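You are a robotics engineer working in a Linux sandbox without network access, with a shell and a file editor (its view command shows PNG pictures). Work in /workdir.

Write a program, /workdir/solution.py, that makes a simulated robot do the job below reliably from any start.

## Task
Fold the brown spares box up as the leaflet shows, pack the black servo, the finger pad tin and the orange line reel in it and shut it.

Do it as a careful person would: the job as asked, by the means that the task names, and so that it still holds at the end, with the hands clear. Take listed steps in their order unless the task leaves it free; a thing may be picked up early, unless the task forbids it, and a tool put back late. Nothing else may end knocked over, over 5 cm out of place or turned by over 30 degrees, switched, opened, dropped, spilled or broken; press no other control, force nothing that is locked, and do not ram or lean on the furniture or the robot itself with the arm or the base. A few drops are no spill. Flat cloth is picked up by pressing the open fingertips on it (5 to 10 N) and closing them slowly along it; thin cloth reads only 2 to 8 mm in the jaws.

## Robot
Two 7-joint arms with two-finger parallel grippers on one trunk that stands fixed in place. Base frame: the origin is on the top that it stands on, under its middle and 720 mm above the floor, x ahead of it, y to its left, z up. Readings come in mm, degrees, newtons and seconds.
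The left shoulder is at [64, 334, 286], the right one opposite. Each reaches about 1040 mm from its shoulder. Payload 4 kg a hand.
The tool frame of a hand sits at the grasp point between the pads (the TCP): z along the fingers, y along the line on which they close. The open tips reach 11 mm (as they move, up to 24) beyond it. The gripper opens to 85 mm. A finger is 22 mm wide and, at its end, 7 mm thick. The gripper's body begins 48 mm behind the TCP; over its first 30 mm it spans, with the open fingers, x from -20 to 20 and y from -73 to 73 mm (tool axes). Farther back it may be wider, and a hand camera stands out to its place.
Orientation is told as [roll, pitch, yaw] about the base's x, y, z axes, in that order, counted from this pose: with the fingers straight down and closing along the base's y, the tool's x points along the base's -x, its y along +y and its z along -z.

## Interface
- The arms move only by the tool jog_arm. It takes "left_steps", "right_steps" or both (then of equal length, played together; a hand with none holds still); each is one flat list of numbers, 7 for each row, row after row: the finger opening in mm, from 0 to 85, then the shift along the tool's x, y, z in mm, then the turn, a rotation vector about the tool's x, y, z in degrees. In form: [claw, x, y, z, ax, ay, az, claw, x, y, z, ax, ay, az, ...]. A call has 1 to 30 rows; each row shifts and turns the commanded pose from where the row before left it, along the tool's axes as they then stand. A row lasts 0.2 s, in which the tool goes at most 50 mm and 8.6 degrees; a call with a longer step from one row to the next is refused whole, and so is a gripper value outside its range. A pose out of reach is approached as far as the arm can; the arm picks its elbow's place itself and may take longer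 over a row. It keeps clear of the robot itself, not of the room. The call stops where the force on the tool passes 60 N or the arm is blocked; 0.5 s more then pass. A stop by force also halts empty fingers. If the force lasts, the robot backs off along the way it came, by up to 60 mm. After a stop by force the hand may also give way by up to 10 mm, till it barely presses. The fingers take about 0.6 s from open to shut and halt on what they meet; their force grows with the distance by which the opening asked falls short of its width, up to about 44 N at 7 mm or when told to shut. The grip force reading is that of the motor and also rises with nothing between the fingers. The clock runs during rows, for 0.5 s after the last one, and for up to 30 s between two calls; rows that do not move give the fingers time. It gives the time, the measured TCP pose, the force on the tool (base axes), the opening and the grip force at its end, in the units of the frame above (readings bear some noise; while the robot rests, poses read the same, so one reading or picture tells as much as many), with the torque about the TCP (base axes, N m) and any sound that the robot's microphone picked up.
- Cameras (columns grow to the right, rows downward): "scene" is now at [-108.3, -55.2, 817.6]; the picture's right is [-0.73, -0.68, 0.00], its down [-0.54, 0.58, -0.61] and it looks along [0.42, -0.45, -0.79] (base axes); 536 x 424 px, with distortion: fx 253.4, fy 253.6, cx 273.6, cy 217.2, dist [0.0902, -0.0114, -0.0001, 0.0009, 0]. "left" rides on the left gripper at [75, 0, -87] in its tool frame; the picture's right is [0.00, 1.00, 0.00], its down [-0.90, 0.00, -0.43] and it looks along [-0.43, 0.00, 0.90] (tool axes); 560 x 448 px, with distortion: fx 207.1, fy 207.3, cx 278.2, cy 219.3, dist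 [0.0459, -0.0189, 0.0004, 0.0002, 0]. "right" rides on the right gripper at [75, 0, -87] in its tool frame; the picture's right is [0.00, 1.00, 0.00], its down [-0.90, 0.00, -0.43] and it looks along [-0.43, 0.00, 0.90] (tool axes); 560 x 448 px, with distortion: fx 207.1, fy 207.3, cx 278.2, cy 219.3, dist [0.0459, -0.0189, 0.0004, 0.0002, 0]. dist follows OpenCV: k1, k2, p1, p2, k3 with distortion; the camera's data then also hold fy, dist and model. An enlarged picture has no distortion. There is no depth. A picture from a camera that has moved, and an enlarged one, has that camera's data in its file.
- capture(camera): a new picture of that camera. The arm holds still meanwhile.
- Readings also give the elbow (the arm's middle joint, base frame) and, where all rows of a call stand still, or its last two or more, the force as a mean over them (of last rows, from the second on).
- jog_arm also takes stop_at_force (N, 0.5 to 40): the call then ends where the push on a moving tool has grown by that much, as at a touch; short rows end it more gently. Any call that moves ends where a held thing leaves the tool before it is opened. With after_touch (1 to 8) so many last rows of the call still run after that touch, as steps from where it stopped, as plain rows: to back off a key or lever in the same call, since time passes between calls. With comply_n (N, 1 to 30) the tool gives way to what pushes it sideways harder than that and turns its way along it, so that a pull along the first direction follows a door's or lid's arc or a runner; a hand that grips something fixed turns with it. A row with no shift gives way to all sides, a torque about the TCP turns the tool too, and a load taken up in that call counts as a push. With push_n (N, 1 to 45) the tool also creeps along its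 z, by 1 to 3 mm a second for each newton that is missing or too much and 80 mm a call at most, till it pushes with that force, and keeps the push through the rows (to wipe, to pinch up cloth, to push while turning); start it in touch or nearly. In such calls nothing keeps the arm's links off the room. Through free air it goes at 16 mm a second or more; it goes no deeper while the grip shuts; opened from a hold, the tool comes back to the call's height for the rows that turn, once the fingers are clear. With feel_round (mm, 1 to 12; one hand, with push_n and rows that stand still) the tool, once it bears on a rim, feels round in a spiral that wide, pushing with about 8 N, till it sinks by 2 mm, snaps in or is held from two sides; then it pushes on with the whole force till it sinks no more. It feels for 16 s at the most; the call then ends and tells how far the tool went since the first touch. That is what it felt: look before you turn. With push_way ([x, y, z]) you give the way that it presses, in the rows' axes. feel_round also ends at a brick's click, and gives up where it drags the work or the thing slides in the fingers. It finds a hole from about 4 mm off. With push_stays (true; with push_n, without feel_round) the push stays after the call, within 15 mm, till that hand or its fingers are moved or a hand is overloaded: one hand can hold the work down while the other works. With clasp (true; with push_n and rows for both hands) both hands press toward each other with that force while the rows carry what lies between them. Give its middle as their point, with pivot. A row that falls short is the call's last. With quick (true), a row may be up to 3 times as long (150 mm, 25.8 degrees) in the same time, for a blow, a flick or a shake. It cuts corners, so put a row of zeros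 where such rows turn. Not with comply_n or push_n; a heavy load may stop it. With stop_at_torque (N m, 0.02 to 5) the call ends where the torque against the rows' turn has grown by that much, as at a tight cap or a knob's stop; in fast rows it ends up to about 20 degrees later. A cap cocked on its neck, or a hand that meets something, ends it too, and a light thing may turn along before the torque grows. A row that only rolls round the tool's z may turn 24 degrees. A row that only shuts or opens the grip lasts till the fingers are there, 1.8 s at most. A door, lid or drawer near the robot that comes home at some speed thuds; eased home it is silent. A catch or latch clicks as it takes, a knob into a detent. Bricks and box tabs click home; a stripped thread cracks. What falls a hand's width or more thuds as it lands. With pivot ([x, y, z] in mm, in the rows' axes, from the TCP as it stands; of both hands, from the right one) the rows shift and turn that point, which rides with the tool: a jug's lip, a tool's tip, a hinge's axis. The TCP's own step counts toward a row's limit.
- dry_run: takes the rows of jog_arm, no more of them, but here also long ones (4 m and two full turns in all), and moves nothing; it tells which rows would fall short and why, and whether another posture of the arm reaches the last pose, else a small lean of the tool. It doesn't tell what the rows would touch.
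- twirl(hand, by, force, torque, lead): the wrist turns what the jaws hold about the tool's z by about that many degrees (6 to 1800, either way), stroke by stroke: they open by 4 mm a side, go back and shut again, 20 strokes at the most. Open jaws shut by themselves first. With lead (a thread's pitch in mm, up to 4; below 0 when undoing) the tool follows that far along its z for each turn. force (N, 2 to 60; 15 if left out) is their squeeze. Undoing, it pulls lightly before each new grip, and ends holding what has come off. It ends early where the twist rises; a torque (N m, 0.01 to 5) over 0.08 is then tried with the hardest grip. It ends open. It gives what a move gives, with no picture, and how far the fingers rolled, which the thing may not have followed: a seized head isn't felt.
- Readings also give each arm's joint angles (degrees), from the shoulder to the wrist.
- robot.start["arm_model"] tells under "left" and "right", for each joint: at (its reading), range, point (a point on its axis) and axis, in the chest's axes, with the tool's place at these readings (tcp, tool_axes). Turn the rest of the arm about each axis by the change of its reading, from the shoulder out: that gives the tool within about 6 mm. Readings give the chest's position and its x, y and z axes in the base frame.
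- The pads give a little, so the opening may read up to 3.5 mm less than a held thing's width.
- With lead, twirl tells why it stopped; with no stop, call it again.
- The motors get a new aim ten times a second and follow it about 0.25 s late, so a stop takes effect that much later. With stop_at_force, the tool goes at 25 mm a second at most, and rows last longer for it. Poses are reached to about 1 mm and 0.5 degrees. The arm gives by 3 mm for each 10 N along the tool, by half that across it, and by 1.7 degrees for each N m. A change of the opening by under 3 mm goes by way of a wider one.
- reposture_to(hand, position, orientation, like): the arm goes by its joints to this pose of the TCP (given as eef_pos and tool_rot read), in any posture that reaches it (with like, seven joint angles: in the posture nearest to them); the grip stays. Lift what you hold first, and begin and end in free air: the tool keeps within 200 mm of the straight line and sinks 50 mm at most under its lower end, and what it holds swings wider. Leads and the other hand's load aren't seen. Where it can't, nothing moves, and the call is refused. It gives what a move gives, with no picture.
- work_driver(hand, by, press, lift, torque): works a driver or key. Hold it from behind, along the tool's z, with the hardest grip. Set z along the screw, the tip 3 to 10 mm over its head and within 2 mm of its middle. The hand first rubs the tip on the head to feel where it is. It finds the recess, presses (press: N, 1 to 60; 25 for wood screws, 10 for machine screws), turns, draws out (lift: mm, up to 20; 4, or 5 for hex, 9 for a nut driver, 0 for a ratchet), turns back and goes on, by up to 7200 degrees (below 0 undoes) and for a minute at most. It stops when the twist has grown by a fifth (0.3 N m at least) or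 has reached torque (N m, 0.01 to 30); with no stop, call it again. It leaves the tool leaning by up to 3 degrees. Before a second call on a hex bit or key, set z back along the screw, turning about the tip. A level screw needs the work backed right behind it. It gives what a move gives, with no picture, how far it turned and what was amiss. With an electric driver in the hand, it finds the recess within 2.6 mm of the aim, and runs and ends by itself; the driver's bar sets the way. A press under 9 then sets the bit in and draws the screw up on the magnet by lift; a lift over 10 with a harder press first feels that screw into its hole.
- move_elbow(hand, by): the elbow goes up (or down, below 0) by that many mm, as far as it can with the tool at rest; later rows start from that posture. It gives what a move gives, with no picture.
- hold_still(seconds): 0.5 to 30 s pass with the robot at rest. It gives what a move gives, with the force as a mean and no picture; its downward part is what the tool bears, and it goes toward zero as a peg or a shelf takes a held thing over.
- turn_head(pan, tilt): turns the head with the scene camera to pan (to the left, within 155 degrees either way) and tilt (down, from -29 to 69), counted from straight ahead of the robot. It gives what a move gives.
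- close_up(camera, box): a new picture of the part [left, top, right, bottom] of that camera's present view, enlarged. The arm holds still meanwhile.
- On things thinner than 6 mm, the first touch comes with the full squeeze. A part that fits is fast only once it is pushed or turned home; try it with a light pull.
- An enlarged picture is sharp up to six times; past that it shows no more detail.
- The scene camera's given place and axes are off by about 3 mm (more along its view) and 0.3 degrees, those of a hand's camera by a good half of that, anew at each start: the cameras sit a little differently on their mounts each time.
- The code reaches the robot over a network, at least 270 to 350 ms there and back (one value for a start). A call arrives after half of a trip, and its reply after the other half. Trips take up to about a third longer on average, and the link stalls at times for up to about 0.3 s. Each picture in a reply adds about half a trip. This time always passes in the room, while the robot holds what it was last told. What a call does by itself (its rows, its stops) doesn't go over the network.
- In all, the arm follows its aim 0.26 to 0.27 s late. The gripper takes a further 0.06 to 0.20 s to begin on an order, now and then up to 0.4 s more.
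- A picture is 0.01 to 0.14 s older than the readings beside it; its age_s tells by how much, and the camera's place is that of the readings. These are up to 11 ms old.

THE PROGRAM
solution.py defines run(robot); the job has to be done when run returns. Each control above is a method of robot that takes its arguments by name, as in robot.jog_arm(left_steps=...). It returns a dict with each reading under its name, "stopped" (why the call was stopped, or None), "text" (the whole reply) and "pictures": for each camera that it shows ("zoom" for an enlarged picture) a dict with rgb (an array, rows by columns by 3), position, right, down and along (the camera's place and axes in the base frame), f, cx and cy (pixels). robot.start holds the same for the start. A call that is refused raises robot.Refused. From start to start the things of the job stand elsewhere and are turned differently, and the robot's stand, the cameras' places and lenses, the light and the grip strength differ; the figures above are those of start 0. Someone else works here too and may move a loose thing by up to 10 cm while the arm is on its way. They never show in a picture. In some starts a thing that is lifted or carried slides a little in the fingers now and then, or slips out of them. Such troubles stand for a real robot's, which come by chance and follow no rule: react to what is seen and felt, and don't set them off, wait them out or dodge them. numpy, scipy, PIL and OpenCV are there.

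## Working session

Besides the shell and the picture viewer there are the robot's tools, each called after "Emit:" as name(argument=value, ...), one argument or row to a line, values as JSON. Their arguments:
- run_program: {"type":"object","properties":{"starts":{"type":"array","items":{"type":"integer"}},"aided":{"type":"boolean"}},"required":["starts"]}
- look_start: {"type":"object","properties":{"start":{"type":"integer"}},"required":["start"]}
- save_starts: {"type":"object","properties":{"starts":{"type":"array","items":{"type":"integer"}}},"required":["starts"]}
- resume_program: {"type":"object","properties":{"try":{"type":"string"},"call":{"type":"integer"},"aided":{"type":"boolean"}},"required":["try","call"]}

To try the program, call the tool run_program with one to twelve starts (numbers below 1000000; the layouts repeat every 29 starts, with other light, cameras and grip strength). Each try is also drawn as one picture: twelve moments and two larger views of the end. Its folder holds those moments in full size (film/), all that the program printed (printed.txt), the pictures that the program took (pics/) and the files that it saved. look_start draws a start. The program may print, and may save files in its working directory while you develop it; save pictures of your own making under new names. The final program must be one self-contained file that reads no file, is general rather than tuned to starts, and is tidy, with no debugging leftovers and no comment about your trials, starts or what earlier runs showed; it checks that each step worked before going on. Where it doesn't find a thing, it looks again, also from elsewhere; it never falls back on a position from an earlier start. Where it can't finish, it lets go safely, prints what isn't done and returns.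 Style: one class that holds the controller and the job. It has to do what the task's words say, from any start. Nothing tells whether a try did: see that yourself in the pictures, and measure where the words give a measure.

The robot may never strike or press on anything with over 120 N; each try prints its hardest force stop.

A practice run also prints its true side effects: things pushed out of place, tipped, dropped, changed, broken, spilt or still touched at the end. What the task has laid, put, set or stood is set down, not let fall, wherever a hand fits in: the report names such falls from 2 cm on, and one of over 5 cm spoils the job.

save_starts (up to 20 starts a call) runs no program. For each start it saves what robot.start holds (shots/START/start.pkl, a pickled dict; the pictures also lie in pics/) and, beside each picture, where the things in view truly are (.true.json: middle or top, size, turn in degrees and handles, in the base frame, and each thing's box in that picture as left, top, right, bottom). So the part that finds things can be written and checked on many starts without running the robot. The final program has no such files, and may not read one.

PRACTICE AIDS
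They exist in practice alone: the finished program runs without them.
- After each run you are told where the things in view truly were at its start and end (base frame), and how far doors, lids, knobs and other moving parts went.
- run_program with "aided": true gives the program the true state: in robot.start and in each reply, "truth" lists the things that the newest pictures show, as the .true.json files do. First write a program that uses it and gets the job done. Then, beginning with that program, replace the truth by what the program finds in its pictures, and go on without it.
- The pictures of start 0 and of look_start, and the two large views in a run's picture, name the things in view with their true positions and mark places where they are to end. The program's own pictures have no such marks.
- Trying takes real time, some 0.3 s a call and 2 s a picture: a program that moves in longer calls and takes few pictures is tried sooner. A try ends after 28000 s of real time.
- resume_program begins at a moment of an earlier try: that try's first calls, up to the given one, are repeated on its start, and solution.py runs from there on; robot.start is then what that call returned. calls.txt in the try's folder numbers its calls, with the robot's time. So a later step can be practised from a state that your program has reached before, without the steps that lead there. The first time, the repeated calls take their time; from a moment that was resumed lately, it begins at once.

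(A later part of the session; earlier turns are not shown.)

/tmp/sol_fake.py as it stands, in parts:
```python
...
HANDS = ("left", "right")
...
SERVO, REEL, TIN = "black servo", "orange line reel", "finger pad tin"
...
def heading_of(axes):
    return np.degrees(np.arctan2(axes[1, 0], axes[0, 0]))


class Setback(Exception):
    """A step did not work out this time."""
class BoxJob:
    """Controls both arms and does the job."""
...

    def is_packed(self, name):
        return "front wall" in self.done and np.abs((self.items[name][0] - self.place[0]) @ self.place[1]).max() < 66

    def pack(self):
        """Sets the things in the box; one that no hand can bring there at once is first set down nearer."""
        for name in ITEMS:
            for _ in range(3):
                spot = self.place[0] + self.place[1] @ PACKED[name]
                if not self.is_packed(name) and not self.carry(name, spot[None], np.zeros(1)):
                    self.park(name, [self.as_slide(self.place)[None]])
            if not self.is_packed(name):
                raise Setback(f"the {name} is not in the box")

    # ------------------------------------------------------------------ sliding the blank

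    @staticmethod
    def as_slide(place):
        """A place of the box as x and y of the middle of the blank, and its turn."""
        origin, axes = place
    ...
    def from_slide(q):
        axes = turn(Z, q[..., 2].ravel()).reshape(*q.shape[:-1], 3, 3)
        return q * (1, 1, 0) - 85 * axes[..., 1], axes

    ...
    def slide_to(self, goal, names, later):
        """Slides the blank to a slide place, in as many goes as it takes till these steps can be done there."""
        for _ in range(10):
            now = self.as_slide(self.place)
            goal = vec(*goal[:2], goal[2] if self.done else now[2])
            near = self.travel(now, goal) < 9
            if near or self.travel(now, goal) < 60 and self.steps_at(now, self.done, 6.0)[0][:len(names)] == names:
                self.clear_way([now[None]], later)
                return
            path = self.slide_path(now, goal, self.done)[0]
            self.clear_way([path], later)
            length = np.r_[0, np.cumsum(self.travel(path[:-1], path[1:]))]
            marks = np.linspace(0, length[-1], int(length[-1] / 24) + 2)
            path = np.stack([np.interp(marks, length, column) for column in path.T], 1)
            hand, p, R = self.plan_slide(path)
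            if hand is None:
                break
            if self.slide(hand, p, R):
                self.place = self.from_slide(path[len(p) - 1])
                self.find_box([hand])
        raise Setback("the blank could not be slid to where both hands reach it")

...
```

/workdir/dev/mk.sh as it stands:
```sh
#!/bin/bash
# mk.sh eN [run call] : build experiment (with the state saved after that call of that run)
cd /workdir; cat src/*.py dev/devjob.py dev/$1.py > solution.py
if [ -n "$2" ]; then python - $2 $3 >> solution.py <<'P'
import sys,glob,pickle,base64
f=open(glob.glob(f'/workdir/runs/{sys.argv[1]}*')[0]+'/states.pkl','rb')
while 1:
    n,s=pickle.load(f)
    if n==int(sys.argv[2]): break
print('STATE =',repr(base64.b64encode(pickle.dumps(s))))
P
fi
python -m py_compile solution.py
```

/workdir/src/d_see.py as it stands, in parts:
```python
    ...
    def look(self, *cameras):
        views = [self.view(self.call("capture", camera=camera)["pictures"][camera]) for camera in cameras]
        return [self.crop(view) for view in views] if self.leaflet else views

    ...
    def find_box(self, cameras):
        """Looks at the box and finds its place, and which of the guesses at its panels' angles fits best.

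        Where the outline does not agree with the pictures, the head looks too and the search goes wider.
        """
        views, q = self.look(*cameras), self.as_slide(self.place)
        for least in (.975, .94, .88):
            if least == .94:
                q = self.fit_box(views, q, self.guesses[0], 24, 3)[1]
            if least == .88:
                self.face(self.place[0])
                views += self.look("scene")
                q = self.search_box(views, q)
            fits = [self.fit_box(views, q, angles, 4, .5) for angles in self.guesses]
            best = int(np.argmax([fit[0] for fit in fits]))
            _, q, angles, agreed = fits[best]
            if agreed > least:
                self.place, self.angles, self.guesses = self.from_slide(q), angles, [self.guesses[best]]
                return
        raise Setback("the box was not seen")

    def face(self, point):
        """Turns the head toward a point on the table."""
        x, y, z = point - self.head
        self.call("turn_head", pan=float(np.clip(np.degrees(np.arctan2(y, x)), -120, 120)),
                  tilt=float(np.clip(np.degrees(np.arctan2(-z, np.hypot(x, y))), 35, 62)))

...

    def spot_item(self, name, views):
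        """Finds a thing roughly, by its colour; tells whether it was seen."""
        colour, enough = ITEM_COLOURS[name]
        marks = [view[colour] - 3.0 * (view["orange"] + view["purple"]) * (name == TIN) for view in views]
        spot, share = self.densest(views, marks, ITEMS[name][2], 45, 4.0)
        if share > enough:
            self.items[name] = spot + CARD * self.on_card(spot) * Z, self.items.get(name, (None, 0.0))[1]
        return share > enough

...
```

```bash
cd /workdir; cat src/h_fold.py src/i_job.py
```

```text
    # ------------------------------------------------------------------ folding

    def posed(self, p, R, step=45.0):
        """The aim for a tool pose that is given in the box frame."""
        return Aim(self.place[0] + self.place[1] @ p, self.place[1] @ R, 0.0, step)

    def take_up(self, name):
        """Chooses how to do a step here, brings both hands over it and looks where the box now is.

        Gives the pushing hand, the holding hand, and the push and the hold in the box frame.
        """
        step = self.step_for(name, self.done)
        for _ in range(3):
            score, hand, i, j = self.rate_step(step, self.place, 0.0)
            if score < 0:
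                raise Setback(f"the hands cannot both reach the {name}")
            push, hold = ({key: value[k] for key, value in ways.items() if key != "width"}
                          for ways, k in ((step["push"], i), (step["hold"], j)))
            goals = {hand: (push["p"][0], push["R"][0]), OTHER[hand]: (hold["p"][0] + HOVER * Z, hold["R"][0])}
            self.bring({h: self.posed(*pose) for h, pose in goals.items()})
            self.find_box(HANDS)
            if all(np.linalg.norm(self.posed(*pose).p - self.aim[h].p) < 14 for h, pose in goals.items()):
                self.expect(name)
                return hand, OTHER[hand], push, hold
        raise Setback("the box did not stay where it was seen")

    def expect(self, name):
        """Sets the guesses for the next look: the step has worked, has got part of the way, or has done nothing."""
        now, before, after = self.guesses[0], self.angles_after(self.done), self.angles_after(self.done + [name])
        changed = {panel: (before.get(panel, 0), angle) for panel, angle in after.items() if before.get(panel) != angle}
        self.guesses = [{**now, **{panel: a + share * (b - a) for panel, (a, b) in changed.items()}} for share in (1, .4, 0)]

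    def pry(self, hand, held, crease, R, out, depth, angle, squeeze):
        """Sets the fingertips against a flap's edge and lifts it by friction; corrects the crease by what is felt."""
        holder = OTHER[hand]

        def at(r, z, force, step=45):
            return self.loaded(hand, Aim(crease + r * out + z * Z, R), force, step)

        self.must_move({holder: self.press(holder, held, 38),
                        hand: [at(depth + 11, 8, 0 * Z, 25), at(depth + 9, 0, 4 * Z, 4)]})
        self.note("down", hand, holder)
        crease[2] = self.pose(hand)[0][2] if self.force(hand)[2] > 1.5 else crease[2]
        brace = self.loaded(holder, held, 38 * Z - .6 * squeeze * out, 3)
        self.must_move({hand: [at(depth, 0, 3 * Z + out, 4), at(depth, 0, 2 * Z + squeeze * out, 3)],
                        holder: [self.aim[holder]] * 3 + [brace]})
        self.note("push", hand, holder)
        if dot(self.force(hand), out) > .4 * squeeze:
            crease += (dot(self.pose(hand)[0] - crease, out) - depth) * out
        way = []
        for a in np.radians(np.arange(0, angle + 1, 3)):
            radial, across = np.cos(a) * out + np.sin(a) * Z, np.sin(a) * out - np.cos(a) * Z
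            way.append(at(depth * np.cos(a), depth * np.sin(a), squeeze * radial + min(24 * a, 5) * across))
        self.must_move({hand: way})
        self.note("pried", hand, holder)

    def fold_flap(self, name):
        """Pries a side, a wing or the flap up, gets behind its edge and pushes it right over, as it springs half back."""
        hand, holder, push, hold = self.take_up(name)
        most, dwell = next(value for key, value in OVERBEND.items() if name.endswith(key))
        held, depth = self.posed(hold["p"][0], hold["R"][0]), push["depth"]
        out = self.place[1] @ vec(*PANELS[name][2], 0)
        spot, R = self.posed(push["spot"], push["R"][0])[:2]
        crease = spot + self.tip_offset(R, out)

        def at(r, z, force=0 * Z, speed=45):
            return self.loaded(hand, Aim(crease + r * out + z * Z, R), force, speed)

        self.pry(hand, held, crease, R, out, depth, 36, 18)
        way = [at(depth + 6, .55 * depth, speed=8), at(depth + 6, 3, speed=12), at(depth - 2, 2, 12 * out, 4)]
        for a in np.radians(np.arange(20, 91, 7)):
            way.append(at(depth * np.cos(a), 2 + min(depth * (np.sin(a) - .26), depth - 17), max(12 - 5 * a, 6) * out))
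        self.must_move({hand: way, holder: [self.loaded(holder, held, 38 * Z - 5 * out, 2)]})
        self.note("upright", hand, holder)
        way, radius = [], depth - 12
        for a in np.radians(np.linspace(100, most - 3, 6)):
            force = np.interp(a, np.radians((132, 150)), (6, 20)) if "side" in name else 6
            way.append(at(radius * np.cos(a) + 1.5 * np.sin(a), radius * np.sin(a) + 1.5 - 1.5 * np.cos(a),
                          force * (np.sin(a) * out - np.cos(a) * Z), 8))
        for _ in range(4):
            self.must_move({hand: way})
            corner = self.pose(hand)[0] - crease - 1.5 * Z
            reached = np.degrees(np.arctan2(corner[2], dot(corner, out))) % 360 + 2.3
            self.note(f"over {reached:.1f}", hand, holder)
            if reached > most - 2 or self.force(hand)[2] > 38:
                break
            way = [self.shifted(hand, -min(1.1 * (most - reached), 6) * Z, 4)]
        if dwell:
            self.must_move({hand: [self.aim[hand]] * dwell})
        self.lift_off(hand, holder)

    def sweep_ear(self, name):
        """Sweeps an ear right round, comes back, and nudges its side upright again."""
        hand, holder, push, hold = self.take_up(name)
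        way = [self.posed(*pose) for pose in zip(push["path"], push["turns"])]
        self.must_move({holder: self.press(holder, self.posed(hold["p"][0], hold["R"][0]), 30),
                        hand: [way[0]._replace(step=15)] + way[1:] + way[-1:] * 10})
        self.note("swept", hand, holder)
        wall, out = self.posed(push["p"][-1], push["R"][-1], 20), np.sign(PANELS[name][1][0]) * self.place[1][:, 0]
        self.must_move({hand: way[-2:5:-1] + way[4:0:-3] + [wall._replace(p=wall.p + 20 * out), self.loaded(hand, wall, 6 * out, 6)]})
        self.note("nudged", hand, holder)
        self.must_move({hand: [wall._replace(p=wall.p + 16 * out, step=10)]})
        self.lift_off(hand, holder)

    def roll_front(self, name):
        """Rolls the front strip over the ears, pushes its end home from inside and presses its tabs into their slots."""
        hand, holder, push, hold = self.take_up(name)
        held, out = self.posed(hold["p"][0], hold["R"][0]), -self.place[1][:, 1]
        spot, R = self.posed(push["spot"], push["R"][0])[:2]
        crease = spot + 149 * out + self.tip_offset(R, out)

        def at(y, z, force=0 * Z, speed=45):
            return self.loaded(hand, Aim(crease - (149 + y) * out + z * Z, R), force, speed)

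        self.pry(hand, held, crease, R, out, 50.2, 45, 14)
        self.must_move({hand: [at(-205, 32, speed=8), at(-205, 3, speed=12)],
                        holder: [self.loaded(holder, held, 38 * Z - 4 * out, 2)]})
        self.note("seat", hand, holder)
        self.must_move({hand: [at(y, z, f * out, 6) for y, z, f in (
            (-197, 2, 9), (-188, 20, 8), (-168, 48, 5), (-140, 66, 4), (-110, 71, 3), (-82, 67, 2))]})
        self.note("rolled", hand, holder)
        self.must_move({hand: [at(y, z, f * out + g * Z, 5) for y, z, f, g in (
            (-70, 60, 2, 3), (-66, 52, 1, 8), (-72, 64, 1, 2), (-60, 57, 2, 4), (-48, 52, 1, 5), (-42, 46, 0, 5))]})
        self.note("over", hand, holder)
        self.must_move({hand: [at(-39, 36, 4 * Z, 5), at(-41, 22, 4 * Z - 2 * out, 5)]})
        inside = self.place[1] @ push["R"][-1]
        base = crease - 149 * out - self.tip_offset(R, out) + self.tip_offset(inside, -out)

        def home(y, z, f, g, speed=4):
            self.must_move({hand: [self.loaded(hand, Aim(base - y * out + z * Z, inside), g * Z - f * out, speed)],
                            holder: [self.loaded(holder, held, 46 * Z + .6 * f * out, 3)]})
            self.note(f"home {y:.0f} {z} {f}", hand, holder)
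            return dot(base - self.pose(hand)[0], out)

        y = home(-70, 10, 4, 2)
        for _ in range(5):
            home(y - 2, 9, 14, -2)
            home(max(y - 10, -89), 13, 24, -4, 3)
            y = home(max(y - 18, -89), 20, 26, -4, 2)
            y = home(home(y, 20, 9, 0) - 1, 9, 9, 3)
            if y > -80:
                continue
            top = Aim(crease - 56 * out + 52 * Z - self.tip_offset(R, out) + self.tip_offset(R), R)
            within = Aim(base + 68 * out + 9 * Z, inside, 0, 8)
            self.must_move({hand: [within, within._replace(p=within.p + 55 * Z, step=20), top._replace(p=top.p + 12 * Z, step=20),
                                   self.loaded(hand, top, 26 * Z)], holder: [self.loaded(holder, held, 38 * Z, 3)]})
            self.note("top", hand, holder)
            if self.clicks > 1:
                break
            self.must_move({hand: [top._replace(p=top.p + 12 * Z, step=10), within._replace(p=within.p + 55 * Z - 15 * out, step=20),
                                   within._replace(p=within.p - 15 * out, step=15)]})
            y = home(-70, 10, 4, 2)
        self.lift_off(hand, holder)

    def crease_back(self, name):
        """Raises the lid by a wing and holds it up for a while, so that it will bend at the foot of the back wall."""
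        hand, holder, push, hold = self.take_up(name)
        way = [self.posed(*pose, 16) for pose in zip(push["path"], push["turns"])]
        self.must_move({holder: self.press(holder, self.posed(hold["p"][0], hold["R"][0]), 28),
                        hand: [way[0]._replace(p=way[0].p + 60 * Z, width=36)] * 2 + [way[0]._replace(width=36)]})
        self.pinch(hand)
        self.must_move({hand: way[1:7] + way[6:7] * 10})
        self.note("raised", hand)
        self.must_move({hand: way[7:]})
        self.pinch(hand, 30)
        self.note("let go", hand)
        self.lift_off(hand, holder)

    def shut_lid(self, name):
        """One hand brings the lid over from behind and clamps it; the other bends the flap in behind the front wall."""
        hand, holder, push, hold = self.take_up(name)
        back = self.place[1][:, 1]
        behind, clamp = ([self.posed(*pose, 16) for pose in zip(push[part], push[part + " turns"])] for part in ("behind", "clamp"))
        stop, guide = (self.posed(hold["p"][k], hold["R"][k], 20) for k in (0, -1))

        def off(aim, shift, step=20):
            return aim._replace(p=aim.p + shift, step=step)

        def tuck(away, step=5):
            return self.loaded(holder, off(guide, -away * back), -2 * back, step)

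        self.must_move({hand: [aim._replace(step=40) for aim in behind[:2]],
                        holder: [off(stop, 35 * Z - 12 * back), off(stop, -10 * back), off(stop, 0 * Z, 5)]})
        self.note("behind", hand, holder)
        self.must_move({hand: behind[2:8]})
        self.note("raise", hand, holder)
        self.must_move({hand: behind[8:]})
        self.note("raise", hand, holder)
        self.must_move({hand: [self.loaded(hand, clamp[0], force * Z) for force in (6, 28)]})
        self.note("clamp", hand, holder)
        self.must_move({holder: [self.loaded(holder, stop, -7 * back, 2)]})
        self.note("feel", holder)
        felt = np.clip(dot(self.pose(holder)[0] - stop.p, back), -5, 5)
        guide = off(guide, felt * back)
        self.must_move({holder: [off(stop, -35 * back), off(guide, -50 * back, 30), tuck(20, 10)]})
        self.note("tuck 20", holder)
        self.must_move({holder: [tuck(0, 4)]})
        self.note("tuck 0", holder)
        self.must_move({hand: [self.loaded(hand, aim, 28 * Z) for aim in clamp[1:] for _ in range(2)],
                        holder: [tuck(0)] * 3 + [tuck(9, 1.5), tuck(25)]})
        self.note("lower", hand, holder)
        top = off(guide, 22 * back - 3 * Z)
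        self.must_move({holder: [off(guide, -25 * back + 35 * Z), off(top, 38 * Z), self.loaded(holder, top, 12 * Z)]})
        self.note("press", hand, holder)
        self.must_move({holder: [self.aim[holder]] * 10})
        self.lift_off(hand, holder)

    def fold(self, name):
        """Does a step, and looks whether the card stays as it should."""
        moves = {"front wall": self.roll_front, "back wall": self.crease_back, "lid": self.shut_lid}
        moves.get(name, self.sweep_ear if "ear" in name else self.fold_flap)(name)
        before, (worked, partly, _) = self.as_slide(self.place), self.guesses
        self.find_box(HANDS)
        self.note("done " + name)
        if "ear" in name and self.angles[name] > 0:
            dragged = self.travel(before, self.as_slide(self.place)) > 22
            self.guesses = [partly if dragged else worked]
            self.angles[name] = self.guesses[0][name]
        if self.angles[name] < next(angle for key, angle in LEAST_ANGLE.items() if name.endswith(key)):
            raise Setback(f"the {name} did not stay folded")
        if name == "front wall" and self.clicks < 2:
            self.clicks += 1
            raise Setback("the tabs were not heard to click home")
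        self.done.append(name)
        self.guesses = [self.angles_after(self.done)]
        self.angles = {**self.guesses[0], name: self.angles[name]}

    # ------------------------------------------------------------------ the job

    def limber_up(self):
        """Lifts the hands over the leaflet's height, unwinds the wrists and takes the elbows away from the back wall."""
        ways = {}
        for hand, sign in zip(HANDS, (-1, 1)):
            (p, R, *_), shoulder, elbow = self.aim[hand], self.shoulder[hand], vec(*self.reply[hand + "_elbow"])
            p, roll = vec(*p[:2], max(p[2], LEAFLET[3] + 80)), sign * self.reply[hand + "_joint angles"][6]
            away = -np.sign(np.cross(elbow - shoulder, (*self.table[1, :2], 0))[2])
            swing = turn(Z, away * np.clip((PEGS + 70 - self.table_gaps(elbow)[1]) / 5, 0, 10))
            ways[hand] = [Aim(p, R), Aim(shoulder + swing @ (p - shoulder), swing @ turn(Z, np.clip(roll, -90, 90) - roll) @ R)]
        self.move(ways)
        for _ in range(2):
            self.raise_elbows()

    def survey(self):
        """Finds the table, the leaflet, the blank and the things."""
        if self.table is None:
            views = [self.view(picture) for picture in self.robot.start["pictures"].values()]
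            self.find_table(views)
            self.limber_up()
            views += self.look("scene")
        else:
            views = self.look(*HANDS)
            for side in (-300, 300):
                self.face(vec(350, side, 0))
                views += self.look("scene")
        self.find_table(views)
        self.find_leaflet(views)
        views = [self.crop(view) for view in views]
        _, q, _, agreed = self.fit_box(views, self.search_box(views), {}, 4, 1)
        if agreed < .8:
            raise Setback("the blank was not seen")
        self.place = self.from_slide(q)
        self.seek_items(views)

    def work(self):
        """Does all that is left to do."""
        if self.place is None:
            self.survey()
        else:
            self.face(self.place[0])
            self.find_box(("scene", *HANDS))
            if len(self.items) < len(ITEMS):
                self.seek_items(self.look("scene", *HANDS))
        plan = self.plan_work(self.as_slide(self.place), self.done, len(self.scores) + 9000)
        if plan is None:
            raise Setback("no place was found where both hands reach the card")
        unpacked = sum("back wall" not in names for _, names in itertools.takewhile(lambda leg: "back wall" not in leg[1], plan)) + 1
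        for k, (path, names) in enumerate(plan):
            self.slide_to(path[-1], names, [later for later, _ in plan[k + 1:unpacked]])
            for name in names:
                if name == "back wall":
                    self.pack()
                self.fold(name)

    def let_go(self):
        """Sets down what is carried, opens a pinch and lifts the hands that are low, the higher one first."""
        if self.carrying and self.grips():
            self.set_down(27.0)
        self.carrying = None
        if self.pinching:
            self.pinch(self.pinching, 30)
        low = sorted((hand for hand in HANDS if self.pose(hand)[0][2] < 95), key=lambda hand: -self.pose(hand)[0][2])
        if low:
            self.lift_off(*low)

    def withdraw(self):
        """Takes both hands away from the box."""
        for hand in HANDS:
            self.bring({hand: self.aside(hand, self.aim[OTHER[hand]], Aim(self.place[0] + 60 * Z, DOWN))})

    def attempt(self, action):
        """Carries out an action; gives what went wrong, or None."""
        try:
            action()
        except (Setback, self.robot.Refused) as error:
            self.note(f"setback: {error}")
            return str(error)

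    def run(self):
        for _ in range(14):
            trouble = self.attempt(self.work)
            self.attempt(self.let_go)
            if not trouble:
                break
        if self.place is not None:
            self.attempt(self.withdraw)
        if trouble:
            left = [name for names in STAGES for name in names if name not in self.done]
            loose = [name for name in ITEMS if name not in self.items or not self.is_packed(name)]
            print(f"Not finished, as {trouble}. Not folded: {', '.join(left) or 'nothing'}. Not packed: {', '.join(loose) or 'nothing'}.")
        else:
            print("The box is folded, packed and shut.")
```

```bash
cd /workdir; cat dev/devjob.py dev/e20.py dev/e21.py dev/fake.py
```

```text
import builtins, time, pickle, traceback, os
np.set_printoptions(precision=1, suppress=True, linewidth=220)
_log = open('log.txt', 'w')
def print(*a): builtins.print(*a, file=_log, flush=True)
SHORT = lambda n: ''.join(w[0] for w in n.split()).upper() if ' ' in n else n
OVERRIDE = True


class Dev(BoxJob):
    def __init__(self, robot):
        self.T = {}; self.ncall = 0; self.npic = 0
        if 'STATE' in globals():
            import base64
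            self.__dict__.update(pickle.loads(base64.b64decode(STATE))); self.robot = robot; self.reply = robot.start
            self.aim = {h: Aim(*x) for h, x in self.aim.items()}; self.steps, self.scores, self.shaped = {}, {}, (None, None)
            self.npic = 0
        else:
            BoxJob.__init__(self, robot)
        self.fake = 'Fake' in str(type(robot)); self.cpu = time.process_time()
        self.upd(robot.start)

    def state(self):
        return {k: ({h: tuple(x) for h, x in v.items()} if k == 'aim' else v) for k, v in self.__dict__.items() if k not in ('robot', 'reply', 'steps', 'scores', 'shaped', 'shots')}

    def upd(self, r):
        new = {t['name'].replace('brown spares box', '').strip() or 'box': t for t in r.get('truth', []) or []}
        self.T.update(new)
        if 'box' in new:
            b = new['box']; o = vec(*b['centre'][:2], 0); yaw = b['yaw']; t = new.get('lid flap')
            if 'inside' in new: o = vec(*new['inside']['top'][:2], 0) + 2 * turn(Z, yaw)[:, 1] * -1
            if t and 'lid' in self.T and 'back wall' in self.T and abs(self.T['lid']['now']) < 3 and abs(self.T['back wall']['now']) < 3:
                d = vec(*t['pivot']) - o; yaw += wrap(np.degrees(np.arctan2(d[1], d[0])) - 90 - yaw)
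            self.tp = o, turn(Z, yaw)

    def call(self, name, **a):
        before = self.reply
        if not self.fake:
            with open('states.pkl', 'ab') as f: pickle.dump((self.ncall, self.state()), f)
        r = BoxJob.call(self, name, **a)
        keep = lambda d: {k: v for k, v in d.items() if k not in ('pictures', 'truth', 'arm_model')}
        if name in ('jog_arm', 'move_elbow') and not self.fake:
            with open('calls.pkl', 'ab') as f: pickle.dump((name, a, keep(before), keep(r)), f)
        self.upd(r); self.ncall += 1
        if self.fake and 'left_steps' in a and hasattr(self, 'inside'): self.clicks = 2
        if name == 'capture':
            p = r['pictures'][a['camera']]
            self.shots = getattr(self, 'shots', [])[-7:] + [({**p, 'rgb': cv2.imencode('.png', p['rgb'])[1]}, keep(self.reply))]
        if r.get('stopped'): print(self.ncall, 'STOP', name, r['stopped'][:110])
        for k in r:
            if 'leant' in k or 'touch' in k: print(self.ncall, 'KEY', k, r[k])
        if name == 'move_elbow': print('  elbow', a['hand'], round(a['by']), before[a['hand'] + '_joint angles'][2], r[a['hand'] + '_joint angles'][2])
        return r

    def log_look(self, kind, n, state, *args):
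        with open('looks.pkl', 'ab') as f: pickle.dump((self.ncall, kind, self.shots[-n:], state, args, dict(self.T), getattr(self, 'tp', None)), f)

    def truths(self):
        t = self.T['leaflet']; self.leaflet = (vec(*t['centre'][:2], 0), turn(Z, t['yaw']))
        self.place = self.tp
        for n in ITEMS:
            if n in self.T: self.items[n] = (vec(*self.T[n]['centre'][:2], self.T[n]['foot_top_z'][0]), self.T[n]['yaw'])

    def survey(self):
        if self.fake:
            self.find_table([self.view(p) for p in self.robot.start['pictures'].values()]); self.truths()
            self.limber_up(); return
        BoxJob.survey(self)
        print(self.ncall, self.reply['time'], 'survey', self.as_slide(self.place), self.leaflet[0], {SHORT(n): v[0][:2] for n, v in self.items.items()})
        if 'leaflet' in self.T: print('   leaflet error', self.leaflet[0][:2] - self.T['leaflet']['centre'][:2], round(wrap(heading_of(self.leaflet[1]) - self.T['leaflet']['yaw']), 1))

    def look(self, *cameras):
        return [] if self.fake else BoxJob.look(self, *cameras)

    def find_box(self, cameras):
        if self.fake:
            self.guesses = self.guesses[:1]; self.angles = dict(self.guesses[0]); self.reply['time'] += .6 * len(cameras); return
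        was, n, state = self.as_slide(self.place), self.ncall, pickle.loads(pickle.dumps(self.state()))
        try:
            BoxJob.find_box(self, cameras)
        finally:
            self.log_look('box', len(cameras) + (self.ncall - n > len(cameras)), state, cameras)
        s = f"{self.ncall} {self.reply['time']:.0f}   box {self.as_slide(self.place)} moved {self.travel(was, self.as_slide(self.place)):.1f}" + ' WIDE' * (self.ncall - n > len(cameras))
        if hasattr(self, 'tp'):
            e = (self.place[0] - self.tp[0]) @ self.tp[1]; a = wrap(heading_of(self.place[1]) - heading_of(self.tp[1]))
            off = {k: (round(v), round(self.T[k]['now'])) for k, v in self.angles.items() if k in self.T and abs(v - self.T[k]['now']) > 7}
            s += f" err {e[:2]} {a:.1f} " + ' '.join(f'{SHORT(k)}{v[0]}/{v[1]}' for k, v in off.items())
            if OVERRIDE and (np.linalg.norm(e) > 7 or abs(a) > 2.5): self.place = self.tp; s += ' OVERRIDDEN'
        else: s += ' ' + ' '.join(f'{SHORT(k)}{v:.0f}' for k, v in self.angles.items() if abs(v - state['angles'].get(k, 0)) > 3)
        print(s)

    def find_item(self, name, views):
        if self.fake: return True
        state = pickle.loads(pickle.dumps(self.state())); ok = BoxJob.find_item(self, name, views); self.log_look('item', 1, state, name)
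        s = f"{self.ncall} {self.reply['time']:.0f}   {name} " + (f"{self.items[name][0]} {self.items[name][1]:.0f}" if ok else 'NOT SEEN')
        if ok and name in self.T: s += f" err {self.items[name][0][:2] - self.T[name]['centre'][:2]} {wrap(2 * (self.items[name][1] - self.T[name]['yaw'])) / 2 * (name == SERVO):.0f} tilt {self.T[name]['tilt']}"
        print(s); return ok

    def bring(self, goals):
        try: BoxJob.bring(self, goals)
        except Setback as e:
            if 'free way' in str(e):
                with open('brings.pkl', 'ab') as f: pickle.dump((self.state(), {h: tuple(g) for h, g in goals.items()}), f)
            raise

    def grips(self):
        return self.fake or BoxJob.grips(self)

    def raise_elbows(self):
        if not self.fake: BoxJob.raise_elbows(self)

    def plan_work(self, now, done, effort):
        if self.fake and not done and os.path.exists('plan.pkl') and not getattr(self, 'fails', 0): plan = pickle.load(open('plan.pkl', 'rb'))
        else: plan = BoxJob.plan_work(self, now, done, effort)
        if self.fake and not done: pickle.dump(plan, open('plan.pkl', 'wb'))
        if len(done) == len(self.done): print(self.ncall, 'PLAN', *[f"{p[-1].round().astype(int).tolist()}{','.join(map(SHORT, n))}" for p, n in plan or []], f'cpu {time.process_time() - self.cpu:.0f}')
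        return plan

    def carry(self, name, spots, costs):
        print(self.ncall, f"{self.reply['time']:.0f} CARRY", name, self.items[name][0][:2], len(spots))
        ok = BoxJob.carry(self, name, spots, costs)
        if self.fake or not ok: print('   ->', ok and self.items[name][0][:2])
        return ok

    def slide(self, hand, p, R):
        print(self.ncall, f"{self.reply['time']:.0f} SLIDE", hand, len(p), 'at', (p[0] - self.place[0]) @ self.place[1], 'z', R[0][:, 2] @ self.place[1])
        return BoxJob.slide(self, hand, p, R)

    def take_up(self, name, *a):
        self.inside = 1; r = BoxJob.take_up(self, name, *a); hand, _, push, hold = r
        lean = lambda R: np.degrees(np.arcsin(-R[:2, 2])).round().astype(int).tolist()
        hd = lambda R: round(heading_of(R))
        print(self.ncall, f"{self.reply['time']:.0f} STEP", SHORT(name), round(self.rate_step(self.step_for(name, self.done), self.place)[0]), hand, 'at', push['p'][0, :2].round(), hd(push['R'][0]), lean(push['R'][0]), 'hold', hold['p'][0, :2].round(), hd(hold['R'][0]), lean(hold['R'][0]))
        return r

    def ang(self):
        now = {k: round(v['now']) for k, v in self.T.items() if 'now' in v}; was = getattr(self, 'was', {})
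        ch = {k: v for k, v in now.items() if abs(v - was.get(k, 0)) > (1 if 'lid' not in k else 0)}; self.was = {**was, **ch}
        return ' '.join(f"{SHORT(k)}{v}" for k, v in ch.items())

    def note(self, tag, *hands):
        if self.place is None or self.fake and 'setback' not in tag: return print(self.ncall, tag) if 'setback' in tag else None
        o, B = self.place; to, tB = getattr(self, 'tp', self.place)
        s = f"{self.reply['time']:.0f}   . {tag}:"
        for h in hands[:getattr(self, 'nh', 2)]:
            p, R = self.pose(h); tip = p + self.reach(np.clip(self.reply[h + '_gripper_width'], 0, 85)) * R[:, 2]
            s += f" {h[0]} tip{(tip - o) @ B} e{np.round((p - self.aim[h].p) @ B).astype(int)} F{np.round(self.force(h) @ B).astype(int)}"
            if self.aim[h].width: s += f" w{self.reply[h + '_gripper_width']}/{self.reply[h + '_grip_force']}"
        tilt = self.T.get('box', {}).get('tilt')
        print(self.ncall, s, '|', self.ang(), *(['| box', np.round((to - o) @ B)[:2], round(np.degrees(np.arcsin((B.T @ tB)[1, 0])), 1), tilt or ''] if np.linalg.norm(to - o) > 4 or abs((B.T @ tB)[1, 0]) > .025 or tilt else []), self.reply.get('heard') or '')

    @staticmethod
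    def reach(width):
        return np.sqrt(57.5 ** 2 - (width / 2 - 5.5) ** 2) - 33

    def attempt(self, action):
        def loud():
            try: action()
            except (Setback, self.robot.Refused):
                print('   in', ' < '.join(f.name for f in traceback.extract_tb(__import__('sys').exc_info()[2])[:1:-1])); self.fails = getattr(self, 'fails', 0) + 1; raise
        if getattr(self, 'fails', 0) >= MOST_FAILS and action == self.work: return 'too many setbacks'
        return BoxJob.attempt(self, loud)
MOST_FAILS = 4


def run(robot):
    j = Dev(robot)
    try:
        j.run()
    except Exception:
        print(traceback.format_exc())
    print('END', j.reply['time'], 'cpu', round(time.process_time() - j.cpu), j.done[-1:], j.ang())
    builtins.print('end', j.reply['time'], j.done[-1:], 'setbacks', getattr(j, 'fails', 0))
MOST_FAILS = 1


def run(robot):
    j = Dev(robot)
    try:
        j.run()
    except Exception:
        print(traceback.format_exc())
    print('END', j.reply['time'], 'cpu', round(time.process_time() - j.cpu), j.done[-1:], j.ang())
    builtins.print('end', j.reply['time'], j.done[-1:], 'setbacks', getattr(j, 'fails', 0))
"""kinematic fake robot for dry tests: python dev/fake.py START"""
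import os; os.environ['OMP_NUM_THREADS']=os.environ['OPENBLAS_NUM_THREADS']='1'
import sys,pickle,json,os,copy,numpy as np
sys.path.insert(0,'/workdir/dev')
from maps import truth
from scipy.spatial.transform import Rotation as Rot
DOWN=np.diag([-1.,1,-1])
class Fake:
    class Refused(Exception): pass
    def __init__(s,n):
        s.start=pickle.load(open(f'/workdir/shots/{n}/start.pkl','rb')); T=truth(n); s.start['truth']=list(T.values()); s.r=dict(s.start); s.r.pop('truth'); s.job=None
    def jog_arm(s,**a):
        s.r=dict(s.r)
        for h in ('left','right'):
            if h+'_steps' in a:
                rows=np.array(a[h+'_steps']).reshape(-1,7); assert len(rows)<=30
                p=np.array(s.r[h+'_eef_pos'],float); R=Rot.from_euler('xyz',s.r[h+'_tool_rot'],degrees=True).as_matrix()@DOWN
                for r in rows:
                    assert np.linalg.norm(r[1:4])<=50 and np.linalg.norm(r[4:])<=8.6 and 0<=r[0]<=85,r
                    p=p+R@r[1:4]; R=R@Rot.from_rotvec(np.radians(r[4:])).as_matrix()
                s.r[h+'_eef_pos']=list(p); s.r[h+'_tool_rot']=list(Rot.from_matrix(R@DOWN).as_euler('xyz',degrees=True)); s.r[h+'_gripper_width']=r[0]
        s.r['time']+=.9+.2*len(rows); return s.r
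    def __getattr__(s,n): return lambda **a:s.r
if __name__=='__main__':
  os.environ['OMP_NUM_THREADS']='1'
  for n in eval(sys.argv[1]):
    os.makedirs(f'/tmp/fake{n}',exist_ok=True); os.chdir(f'/tmp/fake{n}'); g={}; exec(open(os.environ.get('SOL','/workdir/solution.py')).read(),g)
    F=Fake(n)
    if 'STATE' in g:
        import base64; st=pickle.loads(base64.b64decode(g['STATE']))
        for h,(p,R,*_) in st['aim'].items():
            for d in (F.r,F.start): d[h+'_eef_pos']=list(p); d[h+'_tool_rot']=list(Rot.from_matrix(R@DOWN).as_euler('xyz',degrees=True))
    print('==',n,end=' '); g['run'](F); sys.stdout.flush()
```

```bash
cd /workdir; python - <<'P'
import re
def sub(f,a,b,n=1):
    s=open(f).read(); assert s.count(a)>=1,(f,a); open(f,'w').write(s.replace(a,b) if n==0 else s.replace(a,b,n))
sub('src/d_see.py','''                self.place, self.angles, self.guesses = self.from_slide(q), angles, [self.guesses[best]]
                return
        raise Setback("the box was not seen")
''','''                self.relocate(q)
                self.angles, self.guesses = angles, [self.guesses[best]]
                return
        raise Setback("the box was not seen")

    def relocate(self, q):
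        """Takes a slide place as the place of the box; what is packed has gone with it."""
        origin, axes = self.from_slide(q)
        for name in filter(self.is_packed, self.items):
            (centre, yaw), turned = self.items[name], axes @ self.place[1].T
            self.items[name] = origin + turned @ (centre - self.place[0]), yaw + heading_of(turned)
        self.place = origin, axes
''')
sub('src/g_drag.py','self.place = self.from_slide(path[len(p) - 1])','self.relocate(path[len(p) - 1])')
sub('src/f_carry.py','''    def is_packed(self, name):
        return "front wall" in self.done and np.abs((self.items[name][0] - self.place[0]) @ self.place[1]).max() < 66
''','''    def is_packed(self, name):
        inside = name in self.items and np.abs((self.items[name][0] - self.place[0]) @ self.place[1]).max() < 66
        return inside and "front wall" in self.done
''')
sub('src/f_carry.py','''            if not self.is_packed(name):
                raise Setback(f"the {name} is not in the box")
''','''            if not self.is_packed(name):
                raise Setback(f"the {name} is not in the box")
        self.face(self.place[0])
        views = self.look("scene", *HANDS)
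        for name in (SERVO, REEL):
            if self.spot_item(name, views) and not self.is_packed(name):
                raise Setback(f"the {name} did not stay in the box")
''')
sub('src/i_job.py','if name not in self.items or not self.is_packed(name)]','if not self.is_packed(name)]')
sub('dev/devjob.py','''    def find_item(self, name, views):''','''    def spot_item(self, name, views):
        return False if self.fake else BoxJob.spot_item(self, name, views)

    def find_item(self, name, views):''')
P
bash dev/mk.sh e21; cp solution.py /tmp/sol_fake.py; rm -f /tmp/fake*/plan.pkl /tmp/fake*/brings.pkl
(SOL=/tmp/sol_fake.py python dev/fake.py "range(0,29,2)" > /tmp/f0.txt 2>&1 &) ; (SOL=/tmp/sol_fake.py python dev/fake.py "range(1,29,2)" > /tmp/f1.txt 2>&1 &); sleep 570; cat /tmp/f0.txt /tmp/f1.txt
```

```text
== 0 end 507.0000000000002 ['lid'] setbacks 0
== 2 end 578.6000000000008 ['lid'] setbacks 0
== 4 end 507.8000000000001 ['lid'] setbacks 0
== 6 end 508.30000000000024 ['lid'] setbacks 0
== 8 end 571.7000000000005 ['lid'] setbacks 0
== 10 end 519.2000000000004 ['lid'] setbacks 0
== 12 end 503.90000000000015 ['lid'] setbacks 0
== 14 end 524.8000000000003 ['lid'] setbacks 0
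== 16 end 532.8000000000006 ['lid'] setbacks 0
== 18 end 505.3 ['lid'] setbacks 0
== 1 end 559.5000000000005 ['lid'] setbacks 0
== 3 end 643.3000000000005 ['lid'] setbacks 0
== 5 end 587.4000000000003 ['lid'] setbacks 0
== 7 end 505.6000000000002 ['lid'] setbacks 0
== 9 end 562.4000000000004 ['lid'] setbacks 0
== 11 end 536.4000000000007 ['lid'] setbacks 0
== 13 end 591.7000000000005 ['lid'] setbacks 0
== 15 end 512.9000000000003 ['lid'] setbacks 0
== 17 end 558.0000000000005 ['lid'] setbacks 0
```

```bash
cd /workdir; sleep 330; tail -n 5 /tmp/f0.txt /tmp/f1.txt; for n in $(seq 0 28); do echo -n "$n: "; grep PLAN /tmp/fake$n/log.txt | head -1 | cut -c1-250; done
```

```text
==> /tmp/f0.txt <==
== 20 end 581.0000000000008 ['lid'] setbacks 0
== 22 end 522.8000000000003 ['lid'] setbacks 0
== 24 end 530.1000000000004 ['lid'] setbacks 0
== 26 end 557.6000000000005 ['lid'] setbacks 0
== 28 end 535.9000000000004 ['lid'] setbacks 0

==> /tmp/f1.txt <==
== 19 end 527.0000000000001 ['lid'] setbacks 0
== 21 end 622.4000000000003 ['lid'] setbacks 0
== 23 end 596.6000000000007 ['lid'] setbacks 0
== 25 end 7.5 [] setbacks 1
== 27 end 517.9000000000004 ['lid'] setbacks 0
0: 1 PLAN [261, -373, 76]RS,LS,RFE,LFE,RBE [381, -345, 65]LBE,FW,RLW,LLW,LF,BW,lid cpu 25
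1: 1 PLAN [218, -25, 17]RS,LS,RFE,RBE [279, -92, 32]LFE,LBE,FW,RLW,LF [325, -245, 29]LLW,BW,lid cpu 60
2: 1 PLAN [213, 181, -5]RS,LS,RFE,RBE [241, 152, 7]LFE,LBE,FW,LF [260, 87, 6]LLW [222, -83, -4]RLW,BW,lid cpu 73
3: 1 PLAN [195, 171, -5]RS,LS,RFE,RBE [332, -132, 50]LFE,LBE,FW,RLW,LLW,LF,BW [328, -141, 18]lid cpu 50
4: 1 PLAN [286, -345, 18]RS,LS,RFE,LFE,RBE [381, -345, 65]LBE,FW,RLW,LLW,LF,BW,lid cpu 29
5: 1 PLAN [171, 151, -17]RS [194, 4, 31]LS,RFE,RBE [327, -128, 53]LFE,LBE,FW,RLW,LLW,LF,BW [328, -141, 18]lid cpu 68
6: 1 PLAN [259, -327, 71]RS,LS,RFE,LFE,RBE [381, -345, 65]LBE,FW,RLW,LLW,LF,BW,lid cpu 34
7: 1 PLAN [265, -325, 40]RS,LS,RFE,LFE,RBE [381, -345, 65]LBE,FW,RLW,LLW,LF,BW,lid cpu 31
8: 1 PLAN [209, 185, 4]RS,LS,RFE,RBE [267, 155, 10]LFE,LBE,FW,RLW,LF [267, 17, -3]LLW,BW,lid cpu 51
9: 1 PLAN [196, 191, 4]RS,LS,RFE,RBE [254, 125, 8]LFE,LBE,FW,LF [252, 275, 1]RLW,LLW,BW,lid cpu 46
10: 1 PLAN [228, -341, 56]RS,LS,RFE,LFE,RBE [392, -364, 65]LBE,FW,RLW,LLW,LF,BW [384, -336, 60]lid cpu 42
11: 1 PLAN [262, -289, 29]RS,LS,RFE,LFE,RBE [402, -333, 62]LBE,FW,RLW,LLW,LF,BW,lid cpu 32
12: 1 PLAN [189, -258, 75]RS,LS,RFE,LFE,RBE [429, -320, 66]LBE,FW,RLW,LLW,LF,BW,lid cpu 36
13: 1 PLAN [187, 105, -19]LS,RS,RFE,RBE [244, 124, 2]LFE,LBE,FW,LF [254, 276, 2]RLW,LLW,BW,lid cpu 42
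14: 1 PLAN [274, -327, 15]RS,LS,RFE,LFE,RBE [404, -370, 62]LBE,FW,RLW,LLW,LF [372, -328, 59]BW,lid cpu 32
15: 1 PLAN [362, -326, 78]RS,LS,RFE,LFE,RBE,LBE,FW,RLW,LLW [374, -321, 65]LF,BW,lid cpu 37
16: 1 PLAN [194, 156, -9]RS,LS,RFE,RBE [267, 147, 9]LFE,LBE,FW,RLW,LF [274, 25, 3]LLW,BW,lid cpu 46
17: 1 PLAN [213, 204, 17]RS,LS,RFE,RBE,LBE [270, 237, 10]LFE,FW,RLW,LF [243, 279, -9]LLW,BW,lid cpu 51
18: 1 PLAN [260, -263, 22]RS,LS,RFE,LFE,RBE [381, -345, 65]LBE,FW,RLW,LLW,LF,BW,lid cpu 31
19: 1 PLAN [223, -386, 77]RS,LS,RFE,LFE,RBE [347, -398, 66]LBE,FW,RLW,LLW [332, -330, 42]LF,BW,lid cpu 43
20: 1 PLAN [191, -7, 14]RS,LS,RFE,RBE [290, -187, 32]LFE,LBE,FW,RLW,LF [315, -240, 30]LLW,BW,lid cpu 58
21: 1 PLAN [202, -61, 10]RS,LS,RFE,RBE [332, -132, 51]LFE,LBE,FW,RLW,LLW,LF,BW [299, -87, 12]lid cpu 53
22: 1 PLAN [225, -330, 64]RS,LS,RFE,LFE,RBE [389, -355, 61]LBE,FW,RLW,LLW,LF,BW [372, -328, 59]lid cpu 43
23: 1 PLAN [234, 224, -18]RS,LS,RFE,RBE [265, 97, -7]LFE,LBE,FW,LLW,LF [285, 264, -7]RLW,BW,lid cpu 53
24: 1 PLAN [242, -336, 59]RS,LS,RFE,LFE,RBE [393, -334, 67]LBE,FW,RLW,LLW,LF,BW,lid cpu 35
25: 1 PLAN cpu 54
26: 1 PLAN [245, -338, 54]RS,LS,RFE,LFE,RBE [392, -364, 65]LBE,FW,RLW,LLW,LF,BW [372, -328, 59]lid cpu 43
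27: 1 PLAN [370, -381, 76]RS,LS,RFE,LFE,RBE,LBE,FW,RLW,LLW [381, -337, 63]LF,BW,lid cpu 32
28: 1 PLAN [226, -317, 51]RS,LS,RFE,LFE,RBE [371, -394, 65]LBE,FW,RLW,LLW [371, -339, 61]LF,BW,lid cpu 46
```

```bash
cd /workdir; sed -i 's/^OVERRIDE = True/OVERRIDE = False/' dev/devjob.py; bash dev/mk.sh e20
```

```text
(no output)
```

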